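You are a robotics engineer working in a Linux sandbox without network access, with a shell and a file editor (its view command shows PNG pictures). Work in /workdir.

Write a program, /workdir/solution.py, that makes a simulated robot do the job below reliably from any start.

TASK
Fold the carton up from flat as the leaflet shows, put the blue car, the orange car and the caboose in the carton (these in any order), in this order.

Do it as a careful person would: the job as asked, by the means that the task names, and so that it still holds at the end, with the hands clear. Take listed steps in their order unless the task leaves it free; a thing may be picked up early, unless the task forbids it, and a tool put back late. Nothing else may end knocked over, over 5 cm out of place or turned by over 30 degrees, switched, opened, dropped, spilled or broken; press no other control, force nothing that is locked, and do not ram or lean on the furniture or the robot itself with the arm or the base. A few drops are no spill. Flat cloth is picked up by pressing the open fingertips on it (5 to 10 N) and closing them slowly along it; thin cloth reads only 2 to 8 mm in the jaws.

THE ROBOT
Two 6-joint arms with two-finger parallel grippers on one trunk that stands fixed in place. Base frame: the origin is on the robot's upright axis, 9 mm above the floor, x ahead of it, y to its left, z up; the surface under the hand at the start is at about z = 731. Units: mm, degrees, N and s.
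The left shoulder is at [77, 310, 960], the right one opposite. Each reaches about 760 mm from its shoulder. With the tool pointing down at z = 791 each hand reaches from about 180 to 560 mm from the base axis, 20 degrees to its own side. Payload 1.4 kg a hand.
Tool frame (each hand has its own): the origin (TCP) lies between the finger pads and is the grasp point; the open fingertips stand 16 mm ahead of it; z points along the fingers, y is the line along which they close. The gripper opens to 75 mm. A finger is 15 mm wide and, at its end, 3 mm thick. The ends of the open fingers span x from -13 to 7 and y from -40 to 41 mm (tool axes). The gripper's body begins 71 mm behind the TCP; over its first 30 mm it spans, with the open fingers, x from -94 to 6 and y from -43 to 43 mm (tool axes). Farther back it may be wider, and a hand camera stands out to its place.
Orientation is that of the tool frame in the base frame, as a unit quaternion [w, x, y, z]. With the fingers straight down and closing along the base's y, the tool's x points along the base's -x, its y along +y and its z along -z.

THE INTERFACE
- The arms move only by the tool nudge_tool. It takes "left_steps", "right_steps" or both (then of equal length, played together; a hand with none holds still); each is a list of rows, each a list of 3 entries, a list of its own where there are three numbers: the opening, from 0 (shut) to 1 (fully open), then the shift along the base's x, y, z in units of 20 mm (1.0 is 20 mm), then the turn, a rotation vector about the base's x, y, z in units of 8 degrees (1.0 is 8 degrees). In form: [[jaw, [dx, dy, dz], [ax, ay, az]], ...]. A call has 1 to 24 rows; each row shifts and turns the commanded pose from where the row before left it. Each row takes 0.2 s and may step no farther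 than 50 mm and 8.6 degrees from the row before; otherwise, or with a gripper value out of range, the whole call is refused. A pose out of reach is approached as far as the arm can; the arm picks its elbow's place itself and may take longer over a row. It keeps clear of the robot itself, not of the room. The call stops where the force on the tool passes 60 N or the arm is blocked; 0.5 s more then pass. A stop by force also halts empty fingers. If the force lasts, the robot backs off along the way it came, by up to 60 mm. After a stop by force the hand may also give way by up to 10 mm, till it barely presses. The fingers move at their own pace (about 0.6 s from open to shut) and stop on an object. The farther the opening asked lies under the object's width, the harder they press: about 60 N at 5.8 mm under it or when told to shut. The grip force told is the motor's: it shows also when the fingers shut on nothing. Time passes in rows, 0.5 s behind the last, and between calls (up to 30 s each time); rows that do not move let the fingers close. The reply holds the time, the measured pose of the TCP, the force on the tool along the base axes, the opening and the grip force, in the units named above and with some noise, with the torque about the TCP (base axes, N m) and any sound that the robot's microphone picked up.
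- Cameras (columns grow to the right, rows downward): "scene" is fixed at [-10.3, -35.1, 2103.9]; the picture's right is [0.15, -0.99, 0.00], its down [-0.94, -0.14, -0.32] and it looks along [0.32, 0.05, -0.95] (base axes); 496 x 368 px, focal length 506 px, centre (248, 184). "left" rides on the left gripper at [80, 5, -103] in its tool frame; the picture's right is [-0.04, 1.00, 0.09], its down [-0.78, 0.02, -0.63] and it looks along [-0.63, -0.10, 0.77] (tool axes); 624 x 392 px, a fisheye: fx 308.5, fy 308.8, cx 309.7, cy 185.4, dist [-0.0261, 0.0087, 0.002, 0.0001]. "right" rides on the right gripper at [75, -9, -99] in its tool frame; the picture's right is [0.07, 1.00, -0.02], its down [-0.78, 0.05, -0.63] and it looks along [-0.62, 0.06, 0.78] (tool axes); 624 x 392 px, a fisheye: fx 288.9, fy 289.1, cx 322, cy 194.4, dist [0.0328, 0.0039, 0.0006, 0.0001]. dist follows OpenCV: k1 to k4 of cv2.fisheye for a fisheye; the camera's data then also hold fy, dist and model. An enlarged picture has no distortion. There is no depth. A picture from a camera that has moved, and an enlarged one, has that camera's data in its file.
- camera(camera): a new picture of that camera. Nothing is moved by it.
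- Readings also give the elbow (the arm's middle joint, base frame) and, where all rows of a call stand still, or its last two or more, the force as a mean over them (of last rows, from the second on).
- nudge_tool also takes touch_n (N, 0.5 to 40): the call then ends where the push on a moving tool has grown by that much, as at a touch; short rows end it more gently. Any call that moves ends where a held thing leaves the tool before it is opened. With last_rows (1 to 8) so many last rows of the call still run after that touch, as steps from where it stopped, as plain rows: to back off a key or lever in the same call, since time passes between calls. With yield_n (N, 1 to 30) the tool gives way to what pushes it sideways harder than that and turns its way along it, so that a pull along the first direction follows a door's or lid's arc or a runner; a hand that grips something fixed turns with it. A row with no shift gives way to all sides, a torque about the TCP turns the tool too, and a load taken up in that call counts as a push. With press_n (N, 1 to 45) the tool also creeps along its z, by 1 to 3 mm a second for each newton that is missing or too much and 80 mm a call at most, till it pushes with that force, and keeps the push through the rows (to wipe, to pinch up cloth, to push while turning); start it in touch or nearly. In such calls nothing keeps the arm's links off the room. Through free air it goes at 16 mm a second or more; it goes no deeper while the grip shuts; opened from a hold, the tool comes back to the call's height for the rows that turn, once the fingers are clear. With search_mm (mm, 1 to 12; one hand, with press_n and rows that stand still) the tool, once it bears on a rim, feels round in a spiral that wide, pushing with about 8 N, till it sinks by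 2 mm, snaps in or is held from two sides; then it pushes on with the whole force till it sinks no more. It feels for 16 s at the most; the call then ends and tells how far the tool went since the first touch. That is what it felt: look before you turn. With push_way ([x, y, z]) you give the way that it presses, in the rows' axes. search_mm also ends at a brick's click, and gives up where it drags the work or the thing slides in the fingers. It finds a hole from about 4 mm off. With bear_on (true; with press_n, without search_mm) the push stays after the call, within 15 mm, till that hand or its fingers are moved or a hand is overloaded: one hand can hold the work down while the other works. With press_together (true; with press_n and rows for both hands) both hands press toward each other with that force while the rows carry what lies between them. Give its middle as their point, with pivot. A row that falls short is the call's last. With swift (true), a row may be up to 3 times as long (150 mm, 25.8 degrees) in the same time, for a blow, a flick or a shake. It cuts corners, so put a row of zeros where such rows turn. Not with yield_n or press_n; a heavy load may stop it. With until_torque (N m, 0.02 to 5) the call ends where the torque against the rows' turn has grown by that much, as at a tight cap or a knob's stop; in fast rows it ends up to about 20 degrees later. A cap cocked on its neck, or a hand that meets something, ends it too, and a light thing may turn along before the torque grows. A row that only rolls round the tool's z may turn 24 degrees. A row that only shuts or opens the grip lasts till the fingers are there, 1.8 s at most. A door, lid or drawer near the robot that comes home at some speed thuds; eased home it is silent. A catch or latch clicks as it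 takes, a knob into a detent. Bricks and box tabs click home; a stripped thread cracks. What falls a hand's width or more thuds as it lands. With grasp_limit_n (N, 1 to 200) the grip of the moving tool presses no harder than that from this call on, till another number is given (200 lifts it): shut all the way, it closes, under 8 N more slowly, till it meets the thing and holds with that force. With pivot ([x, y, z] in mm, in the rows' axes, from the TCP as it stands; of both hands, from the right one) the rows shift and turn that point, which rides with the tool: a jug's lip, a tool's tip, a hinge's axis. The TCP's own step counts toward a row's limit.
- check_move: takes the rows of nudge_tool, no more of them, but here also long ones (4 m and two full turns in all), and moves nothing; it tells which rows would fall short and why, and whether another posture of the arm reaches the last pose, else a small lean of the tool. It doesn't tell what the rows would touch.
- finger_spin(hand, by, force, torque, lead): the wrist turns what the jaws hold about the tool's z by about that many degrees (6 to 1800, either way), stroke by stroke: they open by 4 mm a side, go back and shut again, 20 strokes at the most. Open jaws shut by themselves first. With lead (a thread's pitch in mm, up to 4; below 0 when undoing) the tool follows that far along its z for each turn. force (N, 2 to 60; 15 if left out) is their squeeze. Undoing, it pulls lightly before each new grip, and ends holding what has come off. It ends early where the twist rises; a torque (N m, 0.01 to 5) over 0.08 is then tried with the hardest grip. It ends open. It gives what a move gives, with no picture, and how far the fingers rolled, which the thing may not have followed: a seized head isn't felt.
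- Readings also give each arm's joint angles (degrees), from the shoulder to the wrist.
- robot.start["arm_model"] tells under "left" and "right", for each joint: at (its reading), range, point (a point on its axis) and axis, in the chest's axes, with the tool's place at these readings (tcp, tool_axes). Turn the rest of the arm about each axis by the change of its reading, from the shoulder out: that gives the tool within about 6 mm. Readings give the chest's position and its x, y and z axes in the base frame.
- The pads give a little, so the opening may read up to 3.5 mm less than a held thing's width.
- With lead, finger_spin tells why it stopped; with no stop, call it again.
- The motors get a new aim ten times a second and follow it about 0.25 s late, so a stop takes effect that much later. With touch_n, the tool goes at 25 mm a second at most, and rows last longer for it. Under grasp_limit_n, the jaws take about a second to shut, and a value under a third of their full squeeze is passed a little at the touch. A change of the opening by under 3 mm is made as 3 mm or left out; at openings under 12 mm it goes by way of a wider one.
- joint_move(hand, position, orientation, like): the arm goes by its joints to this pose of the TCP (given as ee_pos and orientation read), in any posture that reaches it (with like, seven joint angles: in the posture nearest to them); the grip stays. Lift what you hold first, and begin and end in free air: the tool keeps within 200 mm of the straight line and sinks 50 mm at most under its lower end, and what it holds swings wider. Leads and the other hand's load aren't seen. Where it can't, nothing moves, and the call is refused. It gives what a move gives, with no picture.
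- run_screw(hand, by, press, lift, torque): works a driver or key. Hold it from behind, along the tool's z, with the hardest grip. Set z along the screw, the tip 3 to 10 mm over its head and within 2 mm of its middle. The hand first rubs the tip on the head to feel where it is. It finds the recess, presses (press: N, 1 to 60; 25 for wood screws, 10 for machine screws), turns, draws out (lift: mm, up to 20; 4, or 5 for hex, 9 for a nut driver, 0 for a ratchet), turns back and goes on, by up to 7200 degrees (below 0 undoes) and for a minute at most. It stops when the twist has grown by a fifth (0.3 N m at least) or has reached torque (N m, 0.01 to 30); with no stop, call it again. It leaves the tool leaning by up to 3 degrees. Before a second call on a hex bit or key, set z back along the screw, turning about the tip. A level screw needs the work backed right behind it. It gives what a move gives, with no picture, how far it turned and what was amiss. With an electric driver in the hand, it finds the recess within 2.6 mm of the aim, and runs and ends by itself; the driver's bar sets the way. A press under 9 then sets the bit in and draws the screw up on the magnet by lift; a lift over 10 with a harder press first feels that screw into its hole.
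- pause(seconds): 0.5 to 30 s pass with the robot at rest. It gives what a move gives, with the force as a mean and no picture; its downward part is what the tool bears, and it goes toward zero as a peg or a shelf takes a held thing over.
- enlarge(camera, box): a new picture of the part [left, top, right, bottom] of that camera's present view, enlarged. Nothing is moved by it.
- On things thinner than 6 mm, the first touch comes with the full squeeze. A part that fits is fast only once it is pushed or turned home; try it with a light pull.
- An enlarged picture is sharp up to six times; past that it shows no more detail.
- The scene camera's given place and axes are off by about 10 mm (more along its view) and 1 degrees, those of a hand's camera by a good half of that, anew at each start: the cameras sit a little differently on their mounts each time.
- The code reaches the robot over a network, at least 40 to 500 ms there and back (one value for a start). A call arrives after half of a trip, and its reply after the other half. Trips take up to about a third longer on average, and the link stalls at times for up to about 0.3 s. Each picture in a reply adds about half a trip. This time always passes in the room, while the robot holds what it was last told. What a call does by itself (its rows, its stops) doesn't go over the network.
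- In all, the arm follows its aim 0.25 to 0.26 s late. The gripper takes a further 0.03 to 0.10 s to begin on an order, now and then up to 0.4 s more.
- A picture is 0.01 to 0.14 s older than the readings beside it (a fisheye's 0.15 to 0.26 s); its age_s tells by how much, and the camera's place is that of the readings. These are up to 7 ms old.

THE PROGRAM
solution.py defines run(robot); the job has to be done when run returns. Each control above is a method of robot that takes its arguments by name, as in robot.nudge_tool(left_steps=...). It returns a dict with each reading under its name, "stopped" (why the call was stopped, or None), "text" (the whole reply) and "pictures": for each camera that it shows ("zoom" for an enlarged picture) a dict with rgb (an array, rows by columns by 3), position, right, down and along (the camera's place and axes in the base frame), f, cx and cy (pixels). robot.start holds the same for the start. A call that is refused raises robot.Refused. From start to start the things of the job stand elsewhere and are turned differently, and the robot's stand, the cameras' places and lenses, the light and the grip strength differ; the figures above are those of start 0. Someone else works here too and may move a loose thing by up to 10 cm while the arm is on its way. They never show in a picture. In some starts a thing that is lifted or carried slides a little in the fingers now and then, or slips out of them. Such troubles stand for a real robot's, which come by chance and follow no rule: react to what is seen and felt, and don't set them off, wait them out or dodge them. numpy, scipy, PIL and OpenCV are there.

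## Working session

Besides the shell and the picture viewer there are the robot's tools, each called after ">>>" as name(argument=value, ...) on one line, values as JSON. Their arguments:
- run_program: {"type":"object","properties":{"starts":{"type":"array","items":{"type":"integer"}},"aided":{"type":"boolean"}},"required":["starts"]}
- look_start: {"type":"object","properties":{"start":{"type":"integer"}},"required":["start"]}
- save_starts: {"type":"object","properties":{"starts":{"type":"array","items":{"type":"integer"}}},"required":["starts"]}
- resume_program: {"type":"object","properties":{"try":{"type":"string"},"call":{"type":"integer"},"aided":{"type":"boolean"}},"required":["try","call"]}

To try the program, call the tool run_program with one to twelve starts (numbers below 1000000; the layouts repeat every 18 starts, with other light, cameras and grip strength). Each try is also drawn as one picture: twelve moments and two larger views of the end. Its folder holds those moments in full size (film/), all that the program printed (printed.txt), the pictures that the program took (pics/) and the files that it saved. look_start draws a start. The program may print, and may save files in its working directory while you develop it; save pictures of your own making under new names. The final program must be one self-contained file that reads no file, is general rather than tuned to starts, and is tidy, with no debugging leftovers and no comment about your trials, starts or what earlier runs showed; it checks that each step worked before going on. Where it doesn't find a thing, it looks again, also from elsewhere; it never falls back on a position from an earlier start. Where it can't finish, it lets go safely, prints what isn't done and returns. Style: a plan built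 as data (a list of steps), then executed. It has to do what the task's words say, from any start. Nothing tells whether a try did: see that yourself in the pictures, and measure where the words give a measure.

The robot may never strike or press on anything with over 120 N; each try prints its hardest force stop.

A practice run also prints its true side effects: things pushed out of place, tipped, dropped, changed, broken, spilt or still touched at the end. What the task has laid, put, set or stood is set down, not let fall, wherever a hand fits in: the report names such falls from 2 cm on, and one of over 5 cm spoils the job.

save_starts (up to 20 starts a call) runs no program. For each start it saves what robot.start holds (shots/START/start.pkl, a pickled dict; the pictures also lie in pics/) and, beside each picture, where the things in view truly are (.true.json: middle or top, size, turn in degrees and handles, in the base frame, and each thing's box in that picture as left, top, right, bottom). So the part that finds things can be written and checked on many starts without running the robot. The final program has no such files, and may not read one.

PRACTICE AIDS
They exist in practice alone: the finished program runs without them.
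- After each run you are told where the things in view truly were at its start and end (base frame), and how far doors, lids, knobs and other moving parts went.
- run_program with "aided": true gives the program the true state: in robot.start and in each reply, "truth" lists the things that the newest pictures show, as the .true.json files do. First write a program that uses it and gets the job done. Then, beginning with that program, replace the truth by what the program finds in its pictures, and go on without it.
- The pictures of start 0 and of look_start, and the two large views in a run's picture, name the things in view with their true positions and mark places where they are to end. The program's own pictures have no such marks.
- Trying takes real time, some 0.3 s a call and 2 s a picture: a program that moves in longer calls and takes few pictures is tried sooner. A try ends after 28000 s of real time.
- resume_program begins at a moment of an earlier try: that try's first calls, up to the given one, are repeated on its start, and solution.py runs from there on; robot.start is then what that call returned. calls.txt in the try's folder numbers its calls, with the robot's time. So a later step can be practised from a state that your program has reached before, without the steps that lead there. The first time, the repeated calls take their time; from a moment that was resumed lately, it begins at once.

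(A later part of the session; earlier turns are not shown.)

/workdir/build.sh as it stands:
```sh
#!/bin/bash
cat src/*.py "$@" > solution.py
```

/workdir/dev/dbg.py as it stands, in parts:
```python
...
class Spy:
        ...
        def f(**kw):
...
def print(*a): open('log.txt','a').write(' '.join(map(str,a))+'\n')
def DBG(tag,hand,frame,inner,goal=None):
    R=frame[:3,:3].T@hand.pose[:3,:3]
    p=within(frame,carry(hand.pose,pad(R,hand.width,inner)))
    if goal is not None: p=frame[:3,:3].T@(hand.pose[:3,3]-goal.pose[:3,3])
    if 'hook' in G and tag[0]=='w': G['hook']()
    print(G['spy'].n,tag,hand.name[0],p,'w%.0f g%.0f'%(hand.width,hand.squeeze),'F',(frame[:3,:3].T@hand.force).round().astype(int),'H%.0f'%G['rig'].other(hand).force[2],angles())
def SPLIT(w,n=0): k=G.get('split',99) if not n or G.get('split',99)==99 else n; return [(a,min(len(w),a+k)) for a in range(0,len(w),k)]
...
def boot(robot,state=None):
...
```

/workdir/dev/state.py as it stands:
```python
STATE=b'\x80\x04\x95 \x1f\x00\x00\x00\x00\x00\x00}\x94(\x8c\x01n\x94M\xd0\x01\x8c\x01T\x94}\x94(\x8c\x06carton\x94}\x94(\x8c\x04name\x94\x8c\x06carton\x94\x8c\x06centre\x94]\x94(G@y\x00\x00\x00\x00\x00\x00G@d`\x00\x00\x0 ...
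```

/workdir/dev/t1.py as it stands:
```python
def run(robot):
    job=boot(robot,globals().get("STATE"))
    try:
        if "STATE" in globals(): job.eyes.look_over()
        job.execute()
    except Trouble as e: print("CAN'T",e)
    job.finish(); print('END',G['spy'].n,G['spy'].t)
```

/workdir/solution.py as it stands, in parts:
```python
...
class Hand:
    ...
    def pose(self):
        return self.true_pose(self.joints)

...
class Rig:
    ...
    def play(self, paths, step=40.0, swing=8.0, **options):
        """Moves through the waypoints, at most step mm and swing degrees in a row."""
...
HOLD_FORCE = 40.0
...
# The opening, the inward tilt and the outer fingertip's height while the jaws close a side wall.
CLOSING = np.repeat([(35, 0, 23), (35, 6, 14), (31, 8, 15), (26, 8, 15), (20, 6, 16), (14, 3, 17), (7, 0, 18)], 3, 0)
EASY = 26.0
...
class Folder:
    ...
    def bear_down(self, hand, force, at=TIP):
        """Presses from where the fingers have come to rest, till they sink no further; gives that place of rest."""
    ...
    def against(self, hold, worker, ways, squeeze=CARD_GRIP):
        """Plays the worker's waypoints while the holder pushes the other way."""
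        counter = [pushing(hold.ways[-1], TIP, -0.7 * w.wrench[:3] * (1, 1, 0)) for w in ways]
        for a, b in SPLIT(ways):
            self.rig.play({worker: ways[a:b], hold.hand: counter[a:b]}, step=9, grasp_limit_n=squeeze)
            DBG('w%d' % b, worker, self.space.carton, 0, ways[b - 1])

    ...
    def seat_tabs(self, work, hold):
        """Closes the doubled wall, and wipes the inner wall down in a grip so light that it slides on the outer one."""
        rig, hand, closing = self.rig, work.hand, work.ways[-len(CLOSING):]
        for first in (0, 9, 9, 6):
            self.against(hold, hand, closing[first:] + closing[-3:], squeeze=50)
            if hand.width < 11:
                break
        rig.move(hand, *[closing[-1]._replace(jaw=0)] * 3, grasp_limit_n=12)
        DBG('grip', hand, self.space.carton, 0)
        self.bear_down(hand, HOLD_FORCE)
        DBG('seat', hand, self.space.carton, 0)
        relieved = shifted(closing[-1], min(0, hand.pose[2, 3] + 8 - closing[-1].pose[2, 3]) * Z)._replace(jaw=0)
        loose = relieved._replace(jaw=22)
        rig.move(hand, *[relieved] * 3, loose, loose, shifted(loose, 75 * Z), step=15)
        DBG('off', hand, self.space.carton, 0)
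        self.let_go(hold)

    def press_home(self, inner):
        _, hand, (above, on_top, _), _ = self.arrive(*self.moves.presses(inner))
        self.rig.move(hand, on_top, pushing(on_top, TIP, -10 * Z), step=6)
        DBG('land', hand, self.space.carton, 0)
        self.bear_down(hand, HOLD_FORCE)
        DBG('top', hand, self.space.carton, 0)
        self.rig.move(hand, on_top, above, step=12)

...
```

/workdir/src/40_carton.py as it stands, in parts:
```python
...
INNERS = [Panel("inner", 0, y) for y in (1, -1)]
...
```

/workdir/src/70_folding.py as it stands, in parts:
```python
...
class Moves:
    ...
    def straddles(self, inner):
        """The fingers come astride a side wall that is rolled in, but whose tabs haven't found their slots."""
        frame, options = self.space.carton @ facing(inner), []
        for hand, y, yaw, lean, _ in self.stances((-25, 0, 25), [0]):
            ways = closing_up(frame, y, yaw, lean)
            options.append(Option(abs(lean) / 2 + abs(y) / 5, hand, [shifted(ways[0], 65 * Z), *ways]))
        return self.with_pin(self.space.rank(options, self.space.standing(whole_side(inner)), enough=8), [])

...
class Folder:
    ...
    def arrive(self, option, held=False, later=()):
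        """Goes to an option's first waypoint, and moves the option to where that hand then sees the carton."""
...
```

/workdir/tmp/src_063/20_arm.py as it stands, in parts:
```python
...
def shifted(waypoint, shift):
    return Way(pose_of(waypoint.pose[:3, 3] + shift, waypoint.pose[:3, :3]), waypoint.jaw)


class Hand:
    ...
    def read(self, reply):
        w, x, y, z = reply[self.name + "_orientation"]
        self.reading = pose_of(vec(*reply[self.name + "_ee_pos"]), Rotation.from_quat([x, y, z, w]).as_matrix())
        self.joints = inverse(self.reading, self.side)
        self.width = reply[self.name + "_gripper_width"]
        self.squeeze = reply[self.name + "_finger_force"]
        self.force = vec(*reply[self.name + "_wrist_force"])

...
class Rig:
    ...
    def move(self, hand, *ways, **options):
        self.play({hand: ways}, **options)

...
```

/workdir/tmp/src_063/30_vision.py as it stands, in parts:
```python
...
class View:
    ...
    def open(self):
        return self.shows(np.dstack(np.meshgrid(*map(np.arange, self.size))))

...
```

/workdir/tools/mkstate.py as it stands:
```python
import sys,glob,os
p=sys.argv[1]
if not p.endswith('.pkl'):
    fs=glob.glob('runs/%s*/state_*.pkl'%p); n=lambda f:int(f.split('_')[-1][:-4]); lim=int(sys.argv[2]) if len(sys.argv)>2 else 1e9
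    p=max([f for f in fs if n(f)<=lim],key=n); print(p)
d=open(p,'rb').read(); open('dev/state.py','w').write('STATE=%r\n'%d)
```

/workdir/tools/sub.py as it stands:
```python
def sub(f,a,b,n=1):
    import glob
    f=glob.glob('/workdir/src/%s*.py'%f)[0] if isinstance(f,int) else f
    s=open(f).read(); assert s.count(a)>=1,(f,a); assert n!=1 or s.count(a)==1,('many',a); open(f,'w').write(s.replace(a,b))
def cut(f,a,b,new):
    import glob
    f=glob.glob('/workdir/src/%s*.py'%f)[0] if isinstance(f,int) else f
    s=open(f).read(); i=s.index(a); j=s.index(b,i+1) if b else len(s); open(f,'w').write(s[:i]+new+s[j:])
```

```bash
cd /workdir && cut -c1-170 runs/071_start13/log.txt | head -70
```

```text
== inner 0 1 0 sb0
470 hover r sh0.93 [ 1.5  0.5 -0.1] [-0.3 -0.3 -0. ]
475 hold r [ 0.  -2.3 -1.8] w9 g0 F [-3 -4 14] H2 bw=72 fw=82 lbe=81 lfe=80 low=23 lwt=35 rbe=82 rfe=79 riw=60 row=42 rwt=47 c=(402, 163, 752, -93)
479 hover l sh0.83 [-1.2 -1.3 -3. ] [-0.3  0.3  0.1]
481 hoist r [-81.1 -78.2   1.2] w6 g1 F [ 1  2 15] H-2 fw=84 rfe=78 row=36
482 under l [0.1 1.6 0. ] w13 g0 F [ 7  3 -3] H14 liw=2 low=40 lwt=43 rfe=79
482 down r [-81.1 -78.2   1.2] w6 g2 F [-1  2 14] H-3 
483 w9 l [ 2.9 -3.6  3.8] w62 g0 F [1 0 4] H14 lbe=94 lfe=88 liw=6 low=81 lwt=60 row=39
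488 hover r sh0.43 [ 0.5  0.3 -1.9] [ 0.   0.2 -0. ]
492 hold r [-2.6 -8.6 -6. ] w8 g8 F [ 4  2 18] H4 bw=87 fw=78 lbe=89 lfe=87 rbe=80 row=28 c=(402, 162, 752, -93)
493 w8 l [ 1.7 -3.9  4.2] w37 g0 F [0 0 6] H16 fw=85 lbe=90 lfe=92 liw=53 low=90 lwt=83 rbe=81 row=29
495 w24 l [ 1.6 -1.8  0.4] w9 g11 F [ 6 -2  2] H18 bw=88 fw=86 lfe=90 liw=111 lwt=69 rbe=82 row=30
496 grip l [  2.2 107.6  20.6] w9 g11 F [ 6 -1  2] H17 
497 seat l [  0.3 106.7  16.1] w9 g12 F [ 1  0 26] H17 fw=85 liw=103 lwt=77
498 off l [  3.7 106.7  92.1] w22 g0 F [ 1 -1 -4] H18 liw=100 lwt=79 row=31
506 t982 r122 c14 LOOK 85 87 90 90 78 82 33 90 179 107 err 0 2 0 0 -2 -2 -2 0 0 3 | 1 0 0
== inner 0 1 0 sb0
510 hover l sh0.98 [-1.3  0.2 -1.9] [-0.2 -0.   0.1]
  ! 511 heard: click, click
511 land l [ -3.  102.4  64.1] w0 g0 F [5 0 8] H0 liw=99 lwt=80
512 top l [ -7.4 101.7  57.6] w0 g0 F [ 2  0 28] H1 liw=89 lwt=90 row=32
520 match 2 sh0.88
520 follow bl[-4 4 -1 y-1 r0 L+0] 0.33 of 86 -4 9 0
520 t1011 r150 c23 LOOK 85 87 90 90 79 82 32 90 179 107 err 0 3 0 0 0 0 -2 0 0 5 | 1 2 0
== inner 0 -1 10 sb0
524 hover l sh0.77 [ 0.4  1.3 -1.6] [-0.1  0.4  0. ]
529 hold l [-2.5  3.1 -4.6] w0 g3 F [ 3  0 29] H2 
533 hover r sh0.78 [-0.5  0.9  0.3] [-0.  -0.1  0.5]
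534 hoist l [-17.9  52.3  -0.1] w0 g3 F [ 2 -1 28] H3 fw=86 row=31
535 under r [1.3 6.9 2. ] w75 g0 F [-5 -5  2] H29 
535 down l [-17.9  52.3  -0.1] w0 g4 F [ 1  0 29] H2 
536 w7 r [-0.7 -2.  -4.7] w75 g0 F [3 0 2] H30 rbe=89 rfe=89 row=87
537 w8 r [1.6 2.3 1.3] w36 g0 F [-6 -8  3] H31 riw=89 row=86 rwt=55
539 w24 r [ 0.3  1.9 -3.9] w8 g33 F [7 9 0] H29 fw=87 lwt=90 rbe=90 rfe=90 riw=112 row=90 rwt=68 c=(402, 163, 752, -93)
540 grip r [ -23.8 -106.8   13.9] w8 g33 F [ 7 10  0] H30 
541 seat r [ -26.7 -112.2    2.9] w8 g33 F [-4 -2 27] H30 
542 off r [ -21.3 -104.1   80.5] w22 g0 F [ 1  1 -4] H30 rbe=86 rfe=85 riw=65 row=51 rwt=52 c=(403, 163, 752, -93)
550 match 2 sh0.87
550 t1065 r262 c61 LOOK 87 87 90 90 85 86 51 90 179 117 err -1 3 0 0 -75 0 0 0 0 0 | -1 2 0
== inner 0 -1 10 sb1
554 hover l sh0.79 [-1.3  3.6 -1.9] [0.  0.4 0.1]
557 hold l [-1.3  3.2 -4.7] w0 g44 F [ 1  0 30] H0 
561 hover r sh0.78 [ 1.6 -2.5 -0.7] [-0.2  0.4  0. ]
562 hoist l [-40.3  49.3   0.4] w0 g43 F [ 2  0 29] H-0 row=50
563 under r [1.4 3.8 3.3] w75 g0 F [-5 -6  1] H28 rfe=86 riw=67 row=53
563 down l [-40.2  49.3   0.4] w0 g44 F [ 2 -1 28] H1 
564 w7 r [ 0.5 -3.4 -3.4] w75 g0 F [ 1 -3  1] H29 rbe=90 rfe=90 riw=65 row=90
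565 w8 r [ 2.  -1.8  1.3] w36 g0 F [-4 -8  3] H29 rbe=89 rfe=89 riw=86 row=86 rwt=58
567 w24 r [ 1.7 -1.9 -3.8] w9 g11 F [7 9 0] H29 rbe=90 rfe=90 riw=112 row=90 rwt=68
568 grip r [ -24.2 -107.1   14.9] w9 g11 F [7 8 1] H29 
  ! 569 heard: click, click
569 seat r [ -27.4 -111.8    3.5] w9 g11 F [ 1  2 29] H30 riw=101 rwt=80
570 off r [ -21.8 -102.8   83. ] w22 g0 F [ 1  1 -4] H29 fw=88 riw=99
578 match 2 sh0.87
578 t1134 r350 c78 LOOK 89 87 90 90 90 90 90 90 179 179 err 1 2 0 0 0 0 0 0 0 0 | -2 3 0
== inner 0 -1 0 sb1
584 hover l sh0.78 [-3.9  3.3 -2.1] [-0.   0.1 -0. ]
588 land l [   0.8 -106.4   64.3] w0 g12 F [-6  5  4] H1 bw=89
589 top l [  -3.4 -105.3   56.3] w0 g12 F [ 2  0 29] H0 riw=89 rwt=91
597 t1174 r375 c81 LOOK 89 89 90 90 90 90 90 90 179 179 err 1 1 0 0 0 0 0 0 0 0 | 0 0 0
END 597 1173.6
```

```bash
cd /workdir
cat > dev/t6.py <<'EOF'


def run(robot):
    job=boot(robot,STATE); f=job.folder; rig=job.rig
    work,hold=f.moves.straddles(INNERS[1]); work=f.arrive(work); hand=work.hand
    w=shifted(work.ways[-1],8*Z)
    rig.move(hand,w._replace(jaw=35),step=15)
    def go(js,lim=50):
        rig.move(hand,*[w._replace(jaw=j) for j in js for _ in range(3)],grasp_limit_n=lim); return '%.1f/%.0f'%(hand.width,hand.squeeze)
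    for lim in (50,200):
        print(lim,'to 8',*[go((35,31,26,20,14,8,8),lim) for _ in range(5)])
        print(lim,'to 7',*[go((35,31,26,20,14,7,7),lim) for _ in range(4)])
        print(lim,'4 then 8',*[go((35,31,26,20,14,4,4),lim)+'>'+go((8,),lim) for _ in range(4)])
        print(lim,'4 then 7.5',*[go((20,14,4,4),lim)+'>'+go((7.5,),lim) for _ in range(3)])
    print('0@35 then 0@11',*[go((20,14,0,0),35)+'>'+go((0,0),11) for _ in range(4)])
    print('0@11',*[go((20,14,0,0),11) for _ in range(4)])
    go((30,)); rig.move(hand,shifted(w,70*Z)._replace(jaw=30))
EOF
python3 tools/mkstate.py runs/071_start13/state_597.pkl; ./build.sh dev/dbg.py dev/state.py dev/t6.py; tail -3 runs/071_start13/calls.txt | cut -c1-100
```

```text
595 1172.3 s camera
596 1173.6 s nudge_tool
597 1173.7 s camera
```

>>> resume_program(try="071_start13", call=597, aided=true)

```text
start 13: the program ran to its end; ended at 1411 s after 69 calls; force stops 0; side effects: none; picture: runs/072_start13/film.png
truly, at the start (base frame, mm): carton middle [459.0, 112.0, 752.0], turned -98.0 degrees; blue car middle [526.0, -154.0, 775.0], turned 5.0 degrees; carton inside top [463.0, 112.0, 754.0], turned -98.0 degrees; orange car middle [497.0, -239.0, 776.0], turned 0.0 degrees; caboose middle [529.0, 404.0, 778.0], turned -22.0 degrees; carton left front ear middle [369.0, 271.0, 752.0], turned to 0.0 degrees (shut 90.0, open 0.0); carton front wall middle [348.0, 128.0, 752.0], turned to 0.0 degrees (shut 90.0, open 0.0); carton right front ear middle [330.0, -16.0, 752.0], turned to 0.0 degrees (shut 90.0, open 0.0); carton right inner wall middle [431.0, -94.0, 752.0], turned to 0.0 degrees (shut 90.0, open 0.0); carton right wall top middle [435.0, -61.0, 752.0], turned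 to 0.0 degrees (shut 90.0, open 0.0); carton left outer wall middle [479.0, 253.0, 752.0], turned to 0.0 degrees (shut 90.0, open 0.0); carton right outer wall middle [440.0, -28.0, 752.0], turned to 0.0 degrees (shut 90.0, open 0.0); stock box kit board middle [460.0, 118.0, 746.0], turned -81.0 degrees; carton left wall top middle [483.0, 286.0, 752.0], turned to 0.0 degrees (shut 90.0, open 0.0); carton left inner wall middle [488.0, 319.0, 752.0], turned to 0.0 degrees (shut 90.0, open 0.0); carton right back ear middle [549.0, -46.0, 752.0], turned to 0.0 degrees (shut 90.0, open 0.0)
truly, at the end (base frame, mm): carton middle [404.0, 160.0, 752.0], turned -93.0 degrees; blue car middle [526.0, -154.0, 775.0], turned 5.0 degrees; carton inside top [408.0, 160.0, 754.0], turned -93.0 degrees; orange car middle [498.0, -239.0, 776.0], turned 0.0 degrees; caboose middle [529.0, 404.0, 778.0], turned -22.0 degrees; carton right wall top middle [398.0, 53.0, 814.0], turned to 76.9 degrees (shut 90.0, open 0.0); carton right inner wall middle [398.0, 56.0, 785.0], turned to 102.3 degrees (shut 90.0, open 0.0); carton right outer wall middle [397.0, 49.0, 783.0], turned to 89.7 degrees (shut 90.0, open 0.0); carton right front ear middle [353.0, 55.0, 782.0], turned to 89.7 degrees (shut 90.0, open 0.0); stock box kit board middle [460.0, 118.0, 746.0], turned -81.0 degrees; carton left wall top middle [411.0, 268.0, 813.0], turned to 90.4 degrees (shut 90.0, open 0.0); carton back wall middle [486.0, 155.0, 783.0], turned to 89.4 degrees (shut 90.0, open 0.0); carton front wall middle [322.0, 165.0, 783.0], turned to 89.4 degrees (shut 90.0, open 0.0); carton left front ear middle [366.0, 270.0, 782.0], turned to 89.7 degrees (shut 90.0, open 0.0); carton left outer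 wall middle [411.0, 271.0, 783.0], turned to 89.5 degrees (shut 90.0, open 0.0); carton left inner wall middle [410.0, 264.0, 783.0], turned to 88.9 degrees (shut 90.0, open 0.0)
truly, parts that move: carton left front ear turns from 90 (shut) to 0 (open) degrees: 0 at the start, 0 to 92.3 on the way, 89.7 at the end; carton front wall turns from 90 (shut) to 0 (open) degrees: 0 at the start, 0 to 89.4 on the way, 89.4 at the end; carton right front ear turns from 90 (shut) to 0 (open) degrees: 0 at the start, 0 to 90 on the way, 89.7 at the end; carton right inner wall turns from 90 (shut) to 0 (open) degrees: 0 at the start, 0 to 112.4 on the way, 102.3 at the end; carton right wall top turns from 90 (shut) to 0 (open) degrees: 0 at the start, 0 to 91 on the way, 76.9 at the end; carton left outer wall turns from 90 (shut) to 0 (open) degrees: 0 at the start, 0 to 90.4 on the way, 89.5 at the end; carton right outer wall turns from 90 (shut) to 0 (open) degrees: 0 at the start, 0 to 90.4 on the way, 89.7 at the end; carton left wall top turns from 90 (shut) to 0 (open) degrees: 0 at the start, 0 to 90.6 on the way, 90.4 at the end
```

```bash
cd /workdir && cut -c1-200 runs/072_start13/log.txt | head -40
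```

```text
603 hover r sh0.80 [-0.3 -0.1  0.7] [-0.1  0.3  0.1]
50 to 8 9.4/10 9.0/34 9.4/9 9.0/34 9.4/9
50 to 7 9.2/15 9.2/16 9.2/16 9.2/16
50 4 then 8 8.8/37>8.8/37 8.8/37>8.8/37 8.8/38>8.8/37 8.8/38>8.8/37
50 4 then 7.5 8.8/37>8.8/38 8.8/37>8.8/37 8.8/38>8.8/39
200 to 8 9.2/10 8.8/35 9.2/10 8.8/34 9.2/10
200 to 7 9.2/14 9.1/16 9.1/16 9.1/16
200 4 then 8 8.7/39>8.7/39 8.7/39>8.7/40 8.7/40>8.7/40 8.7/40>8.7/40
200 4 then 7.5 8.7/40>8.7/39 8.7/40>8.7/40 8.7/40>8.7/40
0@35 then 0@11 8.8/37>8.8/37 8.8/36>8.8/36 8.7/38>8.7/38 8.8/37>8.8/37
0@11 9.0/29 9.2/12 9.0/25 9.0/19
```

```bash
cd /workdir && python3 - <<'EOF'
s=open('dev/t6.py').read()
i=s.index("    for lim in"); j=s.index("    go((30,))")
s=s[:i]+'''    for seq in ((20,8,8),(20,15,8,8),(35,31,26,20,15,8,8),(35,29,22,15,7.5,7.5),(35,31,26,20,14,7.5,7.5),(35,31,26,20,14,7)):
        print(seq,*[go(seq)+'>'+go(seq[-1:]) for _ in range(4)])
    print('0@7.9',*[go((20,14,0,0,0),7.9) for _ in range(4)])
'''+s[j:]
open('dev/t6.py','w').write(s)
EOF
./build.sh dev/dbg.py dev/state.py dev/t6.py
```

```text
(no output)
```

>>> resume_program(try="071_start13", call=597, aided=true)

```text
start 13: the program ran to its end; ended at 1344 s after 64 calls; force stops 0; side effects: none; picture: runs/073_start13/film.png
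truly, at the start (base frame, mm): carton middle [459.0, 112.0, 752.0], turned -98.0 degrees; blue car middle [526.0, -154.0, 775.0], turned 5.0 degrees; carton inside top [463.0, 112.0, 754.0], turned -98.0 degrees; orange car middle [497.0, -239.0, 776.0], turned 0.0 degrees; caboose middle [529.0, 404.0, 778.0], turned -22.0 degrees; carton left front ear middle [369.0, 271.0, 752.0], turned to 0.0 degrees (shut 90.0, open 0.0); carton front wall middle [348.0, 128.0, 752.0], turned to 0.0 degrees (shut 90.0, open 0.0); carton right front ear middle [330.0, -16.0, 752.0], turned to 0.0 degrees (shut 90.0, open 0.0); carton right inner wall middle [431.0, -94.0, 752.0], turned to 0.0 degrees (shut 90.0, open 0.0); carton right wall top middle [435.0, -61.0, 752.0], turned to 0.0 degrees (shut 90.0, open 0.0); carton left outer wall middle [479.0, 253.0, 752.0], turned to 0.0 degrees (shut 90.0, open 0.0); carton right outer wall middle [440.0, -28.0, 752.0], turned to 0.0 degrees (shut 90.0, open 0.0); stock box kit board middle [460.0, 118.0, 746.0], turned -81.0 degrees; carton left wall top middle [483.0, 286.0, 752.0], turned to 0.0 degrees (shut 90.0, open 0.0); carton left inner wall middle [488.0, 319.0, 752.0], turned to 0.0 degrees (shut 90.0, open 0.0); carton right back ear middle [549.0, -46.0, 752.0], turned to 0.0 degrees (shut 90.0, open 0.0)
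truly, at the end (base frame, mm): carton middle [406.0, 160.0, 752.0], turned -94.0 degrees; blue car middle [526.0, -154.0, 775.0], turned 5.0 degrees; carton inside top [410.0, 160.0, 754.0], turned -94.0 degrees; orange car middle [498.0, -239.0, 776.0], turned 0.0 degrees; caboose middle [529.0, 404.0, 778.0], turned -22.0 degrees; carton right wall top middle [399.0, 53.0, 814.0], turned to 79.4 degrees (shut 90.0, open 0.0); carton right inner wall middle [399.0, 57.0, 785.0], turned to 99.8 degrees (shut 90.0, open 0.0); carton right outer wall middle [399.0, 50.0, 783.0], turned to 89.6 degrees (shut 90.0, open 0.0); carton right front ear middle [355.0, 56.0, 782.0], turned to 89.7 degrees (shut 90.0, open 0.0); stock box kit board middle [460.0, 118.0, 746.0], turned -81.0 degrees; carton left wall top middle [413.0, 268.0, 813.0], turned to 90.5 degrees (shut 90.0, open 0.0); carton back wall middle [487.0, 155.0, 783.0], turned to 89.4 degrees (shut 90.0, open 0.0); carton front wall middle [324.0, 166.0, 783.0], turned to 89.4 degrees (shut 90.0, open 0.0); carton left front ear middle [368.0, 271.0, 782.0], turned to 89.7 degrees (shut 90.0, open 0.0); carton left outer wall middle [413.0, 271.0, 783.0], turned to 89.5 degrees (shut 90.0, open 0.0); carton left inner wall middle [412.0, 264.0, 783.0], turned to 88.9 degrees (shut 90.0, open 0.0)
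truly, parts that move: carton left front ear turns from 90 (shut) to 0 (open) degrees: 0 at the start, 0 to 89.7 on the way, 89.7 at the end; carton front wall turns from 90 (shut) to 0 (open) degrees: 0 at the start, 0 to 89.4 on the way, 89.4 at the end; carton right front ear turns from 90 (shut) to 0 (open) degrees: 0 at the start, 0 to 89.7 on the way, 89.7 at the end; carton right inner wall turns from 90 (shut) to 0 (open) degrees: 0 at the start, 0 to 100.7 on the way, 99.8 at the end; carton right wall top turns from 90 (shut) to 0 (open) degrees: 0 at the start, 0 to 90 on the way, 79.4 at the end; carton left outer wall turns from 90 (shut) to 0 (open) degrees: 0 at the start, 0 to 89.5 on the way, 89.5 at the end; carton right outer wall turns from 90 (shut) to 0 (open) degrees: 0 at the start, 0 to 89.9 on the way, 89.6 at the end; carton left wall top turns from 90 (shut) to 0 (open) degrees: 0 at the start, 0 to 90.5 on the way, 90.5 at the end
```

```bash
cd /workdir && cut -c1-200 runs/073_start13/log.txt | head -40
```

```text
603 hover r sh0.78 [-0.5  0.4  0.7] [-0.1  0.3  0.1]
(20, 8, 8) 9.4/10>9.4/11 9.0/34>9.0/34 9.4/9>9.4/9 9.0/34>9.0/34
(20, 15, 8, 8) 9.4/9>9.4/9 9.0/35>9.0/35 9.4/9>9.4/9 9.0/33>9.0/33
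(35, 31, 26, 20, 15, 8, 8) 9.2/9>9.2/9 9.0/34>9.0/34 9.2/10>9.2/9 8.8/35>8.8/35
(35, 29, 22, 15, 7.5, 7.5) 9.2/9>9.2/10 9.2/14>9.2/14 8.8/35>8.8/35 9.2/9>9.2/10
(35, 31, 26, 20, 14, 7.5, 7.5) 9.2/15>9.2/14 8.8/35>8.8/35 9.2/10>9.2/9 9.2/14>9.2/15
(35, 31, 26, 20, 14, 7) 9.1/16>9.1/16 9.1/16>9.1/16 9.1/17>9.1/16 9.1/16>9.1/17
0@7.9 9.0/25 9.2/8 9.0/24 9.2/8
```

```bash
cd /workdir
python3 - <<'EOF'
exec(open('tools/sub.py').read())
sub(70,'(14, 3, 17), (7, 0, 18)]','(14, 3, 17), (7.5, 0, 19)]')
cut(70,'        for first in (0, 9, 9, 6):','        loose = relieved','''        for first in (0, 12, 9, 12, 6):
            self.against(hold, hand, closing[first:] + closing[-3:], squeeze=50)
            if hand.width < 11 and hand.squeeze < 18:
                break
        self.bear_down(hand, np.clip(12 + 3.2 * hand.squeeze, HOLD_FORCE, 58))
        DBG('seat', hand, self.space.carton, 0)
        relieved = shifted(closing[-1], min(0, hand.pose[2, 3] + 8 - closing[-1].pose[2, 3]) * Z)
''')
EOF
cat > tools/clean.py <<'EOF'
# builds the final single file without debug hooks
import glob,re
s=''.join(open(f).read() for f in sorted(glob.glob('/workdir/src/*.py')))
s=s.replace('''        for a, b in SPLIT(ways):
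            self.rig.play({worker: ways[a:b], hold.hand: counter[a:b]}, step=9, grasp_limit_n=squeeze)
''','''        self.rig.play({worker: ways, hold.hand: counter}, step=9, grasp_limit_n=squeeze)
''')
s=re.sub(r'(?m)^ *DBG\d?\(.*\n','',s)
assert 'DBG' not in s and 'SPLIT' not in s
open('/workdir/solution.py','w').write(s.rstrip()+'\n'); compile(s,'s','exec')
EOF
python3 tools/clean.py; python3 -m pyflakes solution.py 2>&1 | head; ./build.sh dev/dbg.py dev/t1.py; cat tools/brief.sh
```

```text
python3.13: No module named pyflakes
#!/bin/bash
for r in "$@"; do echo "# $r"; grep -E "^==|LOOK|While|CAN|Not done|END|!|match|^carton|found" runs/$r/log.txt | cut -c1-${W:-150} | sed 's/ LOOK//; s/ 0 0 0 0 0 0 0 0 0 0 / 0 /' | awk '/^==/{printf "%s ",$0; next}{print}'; done
```

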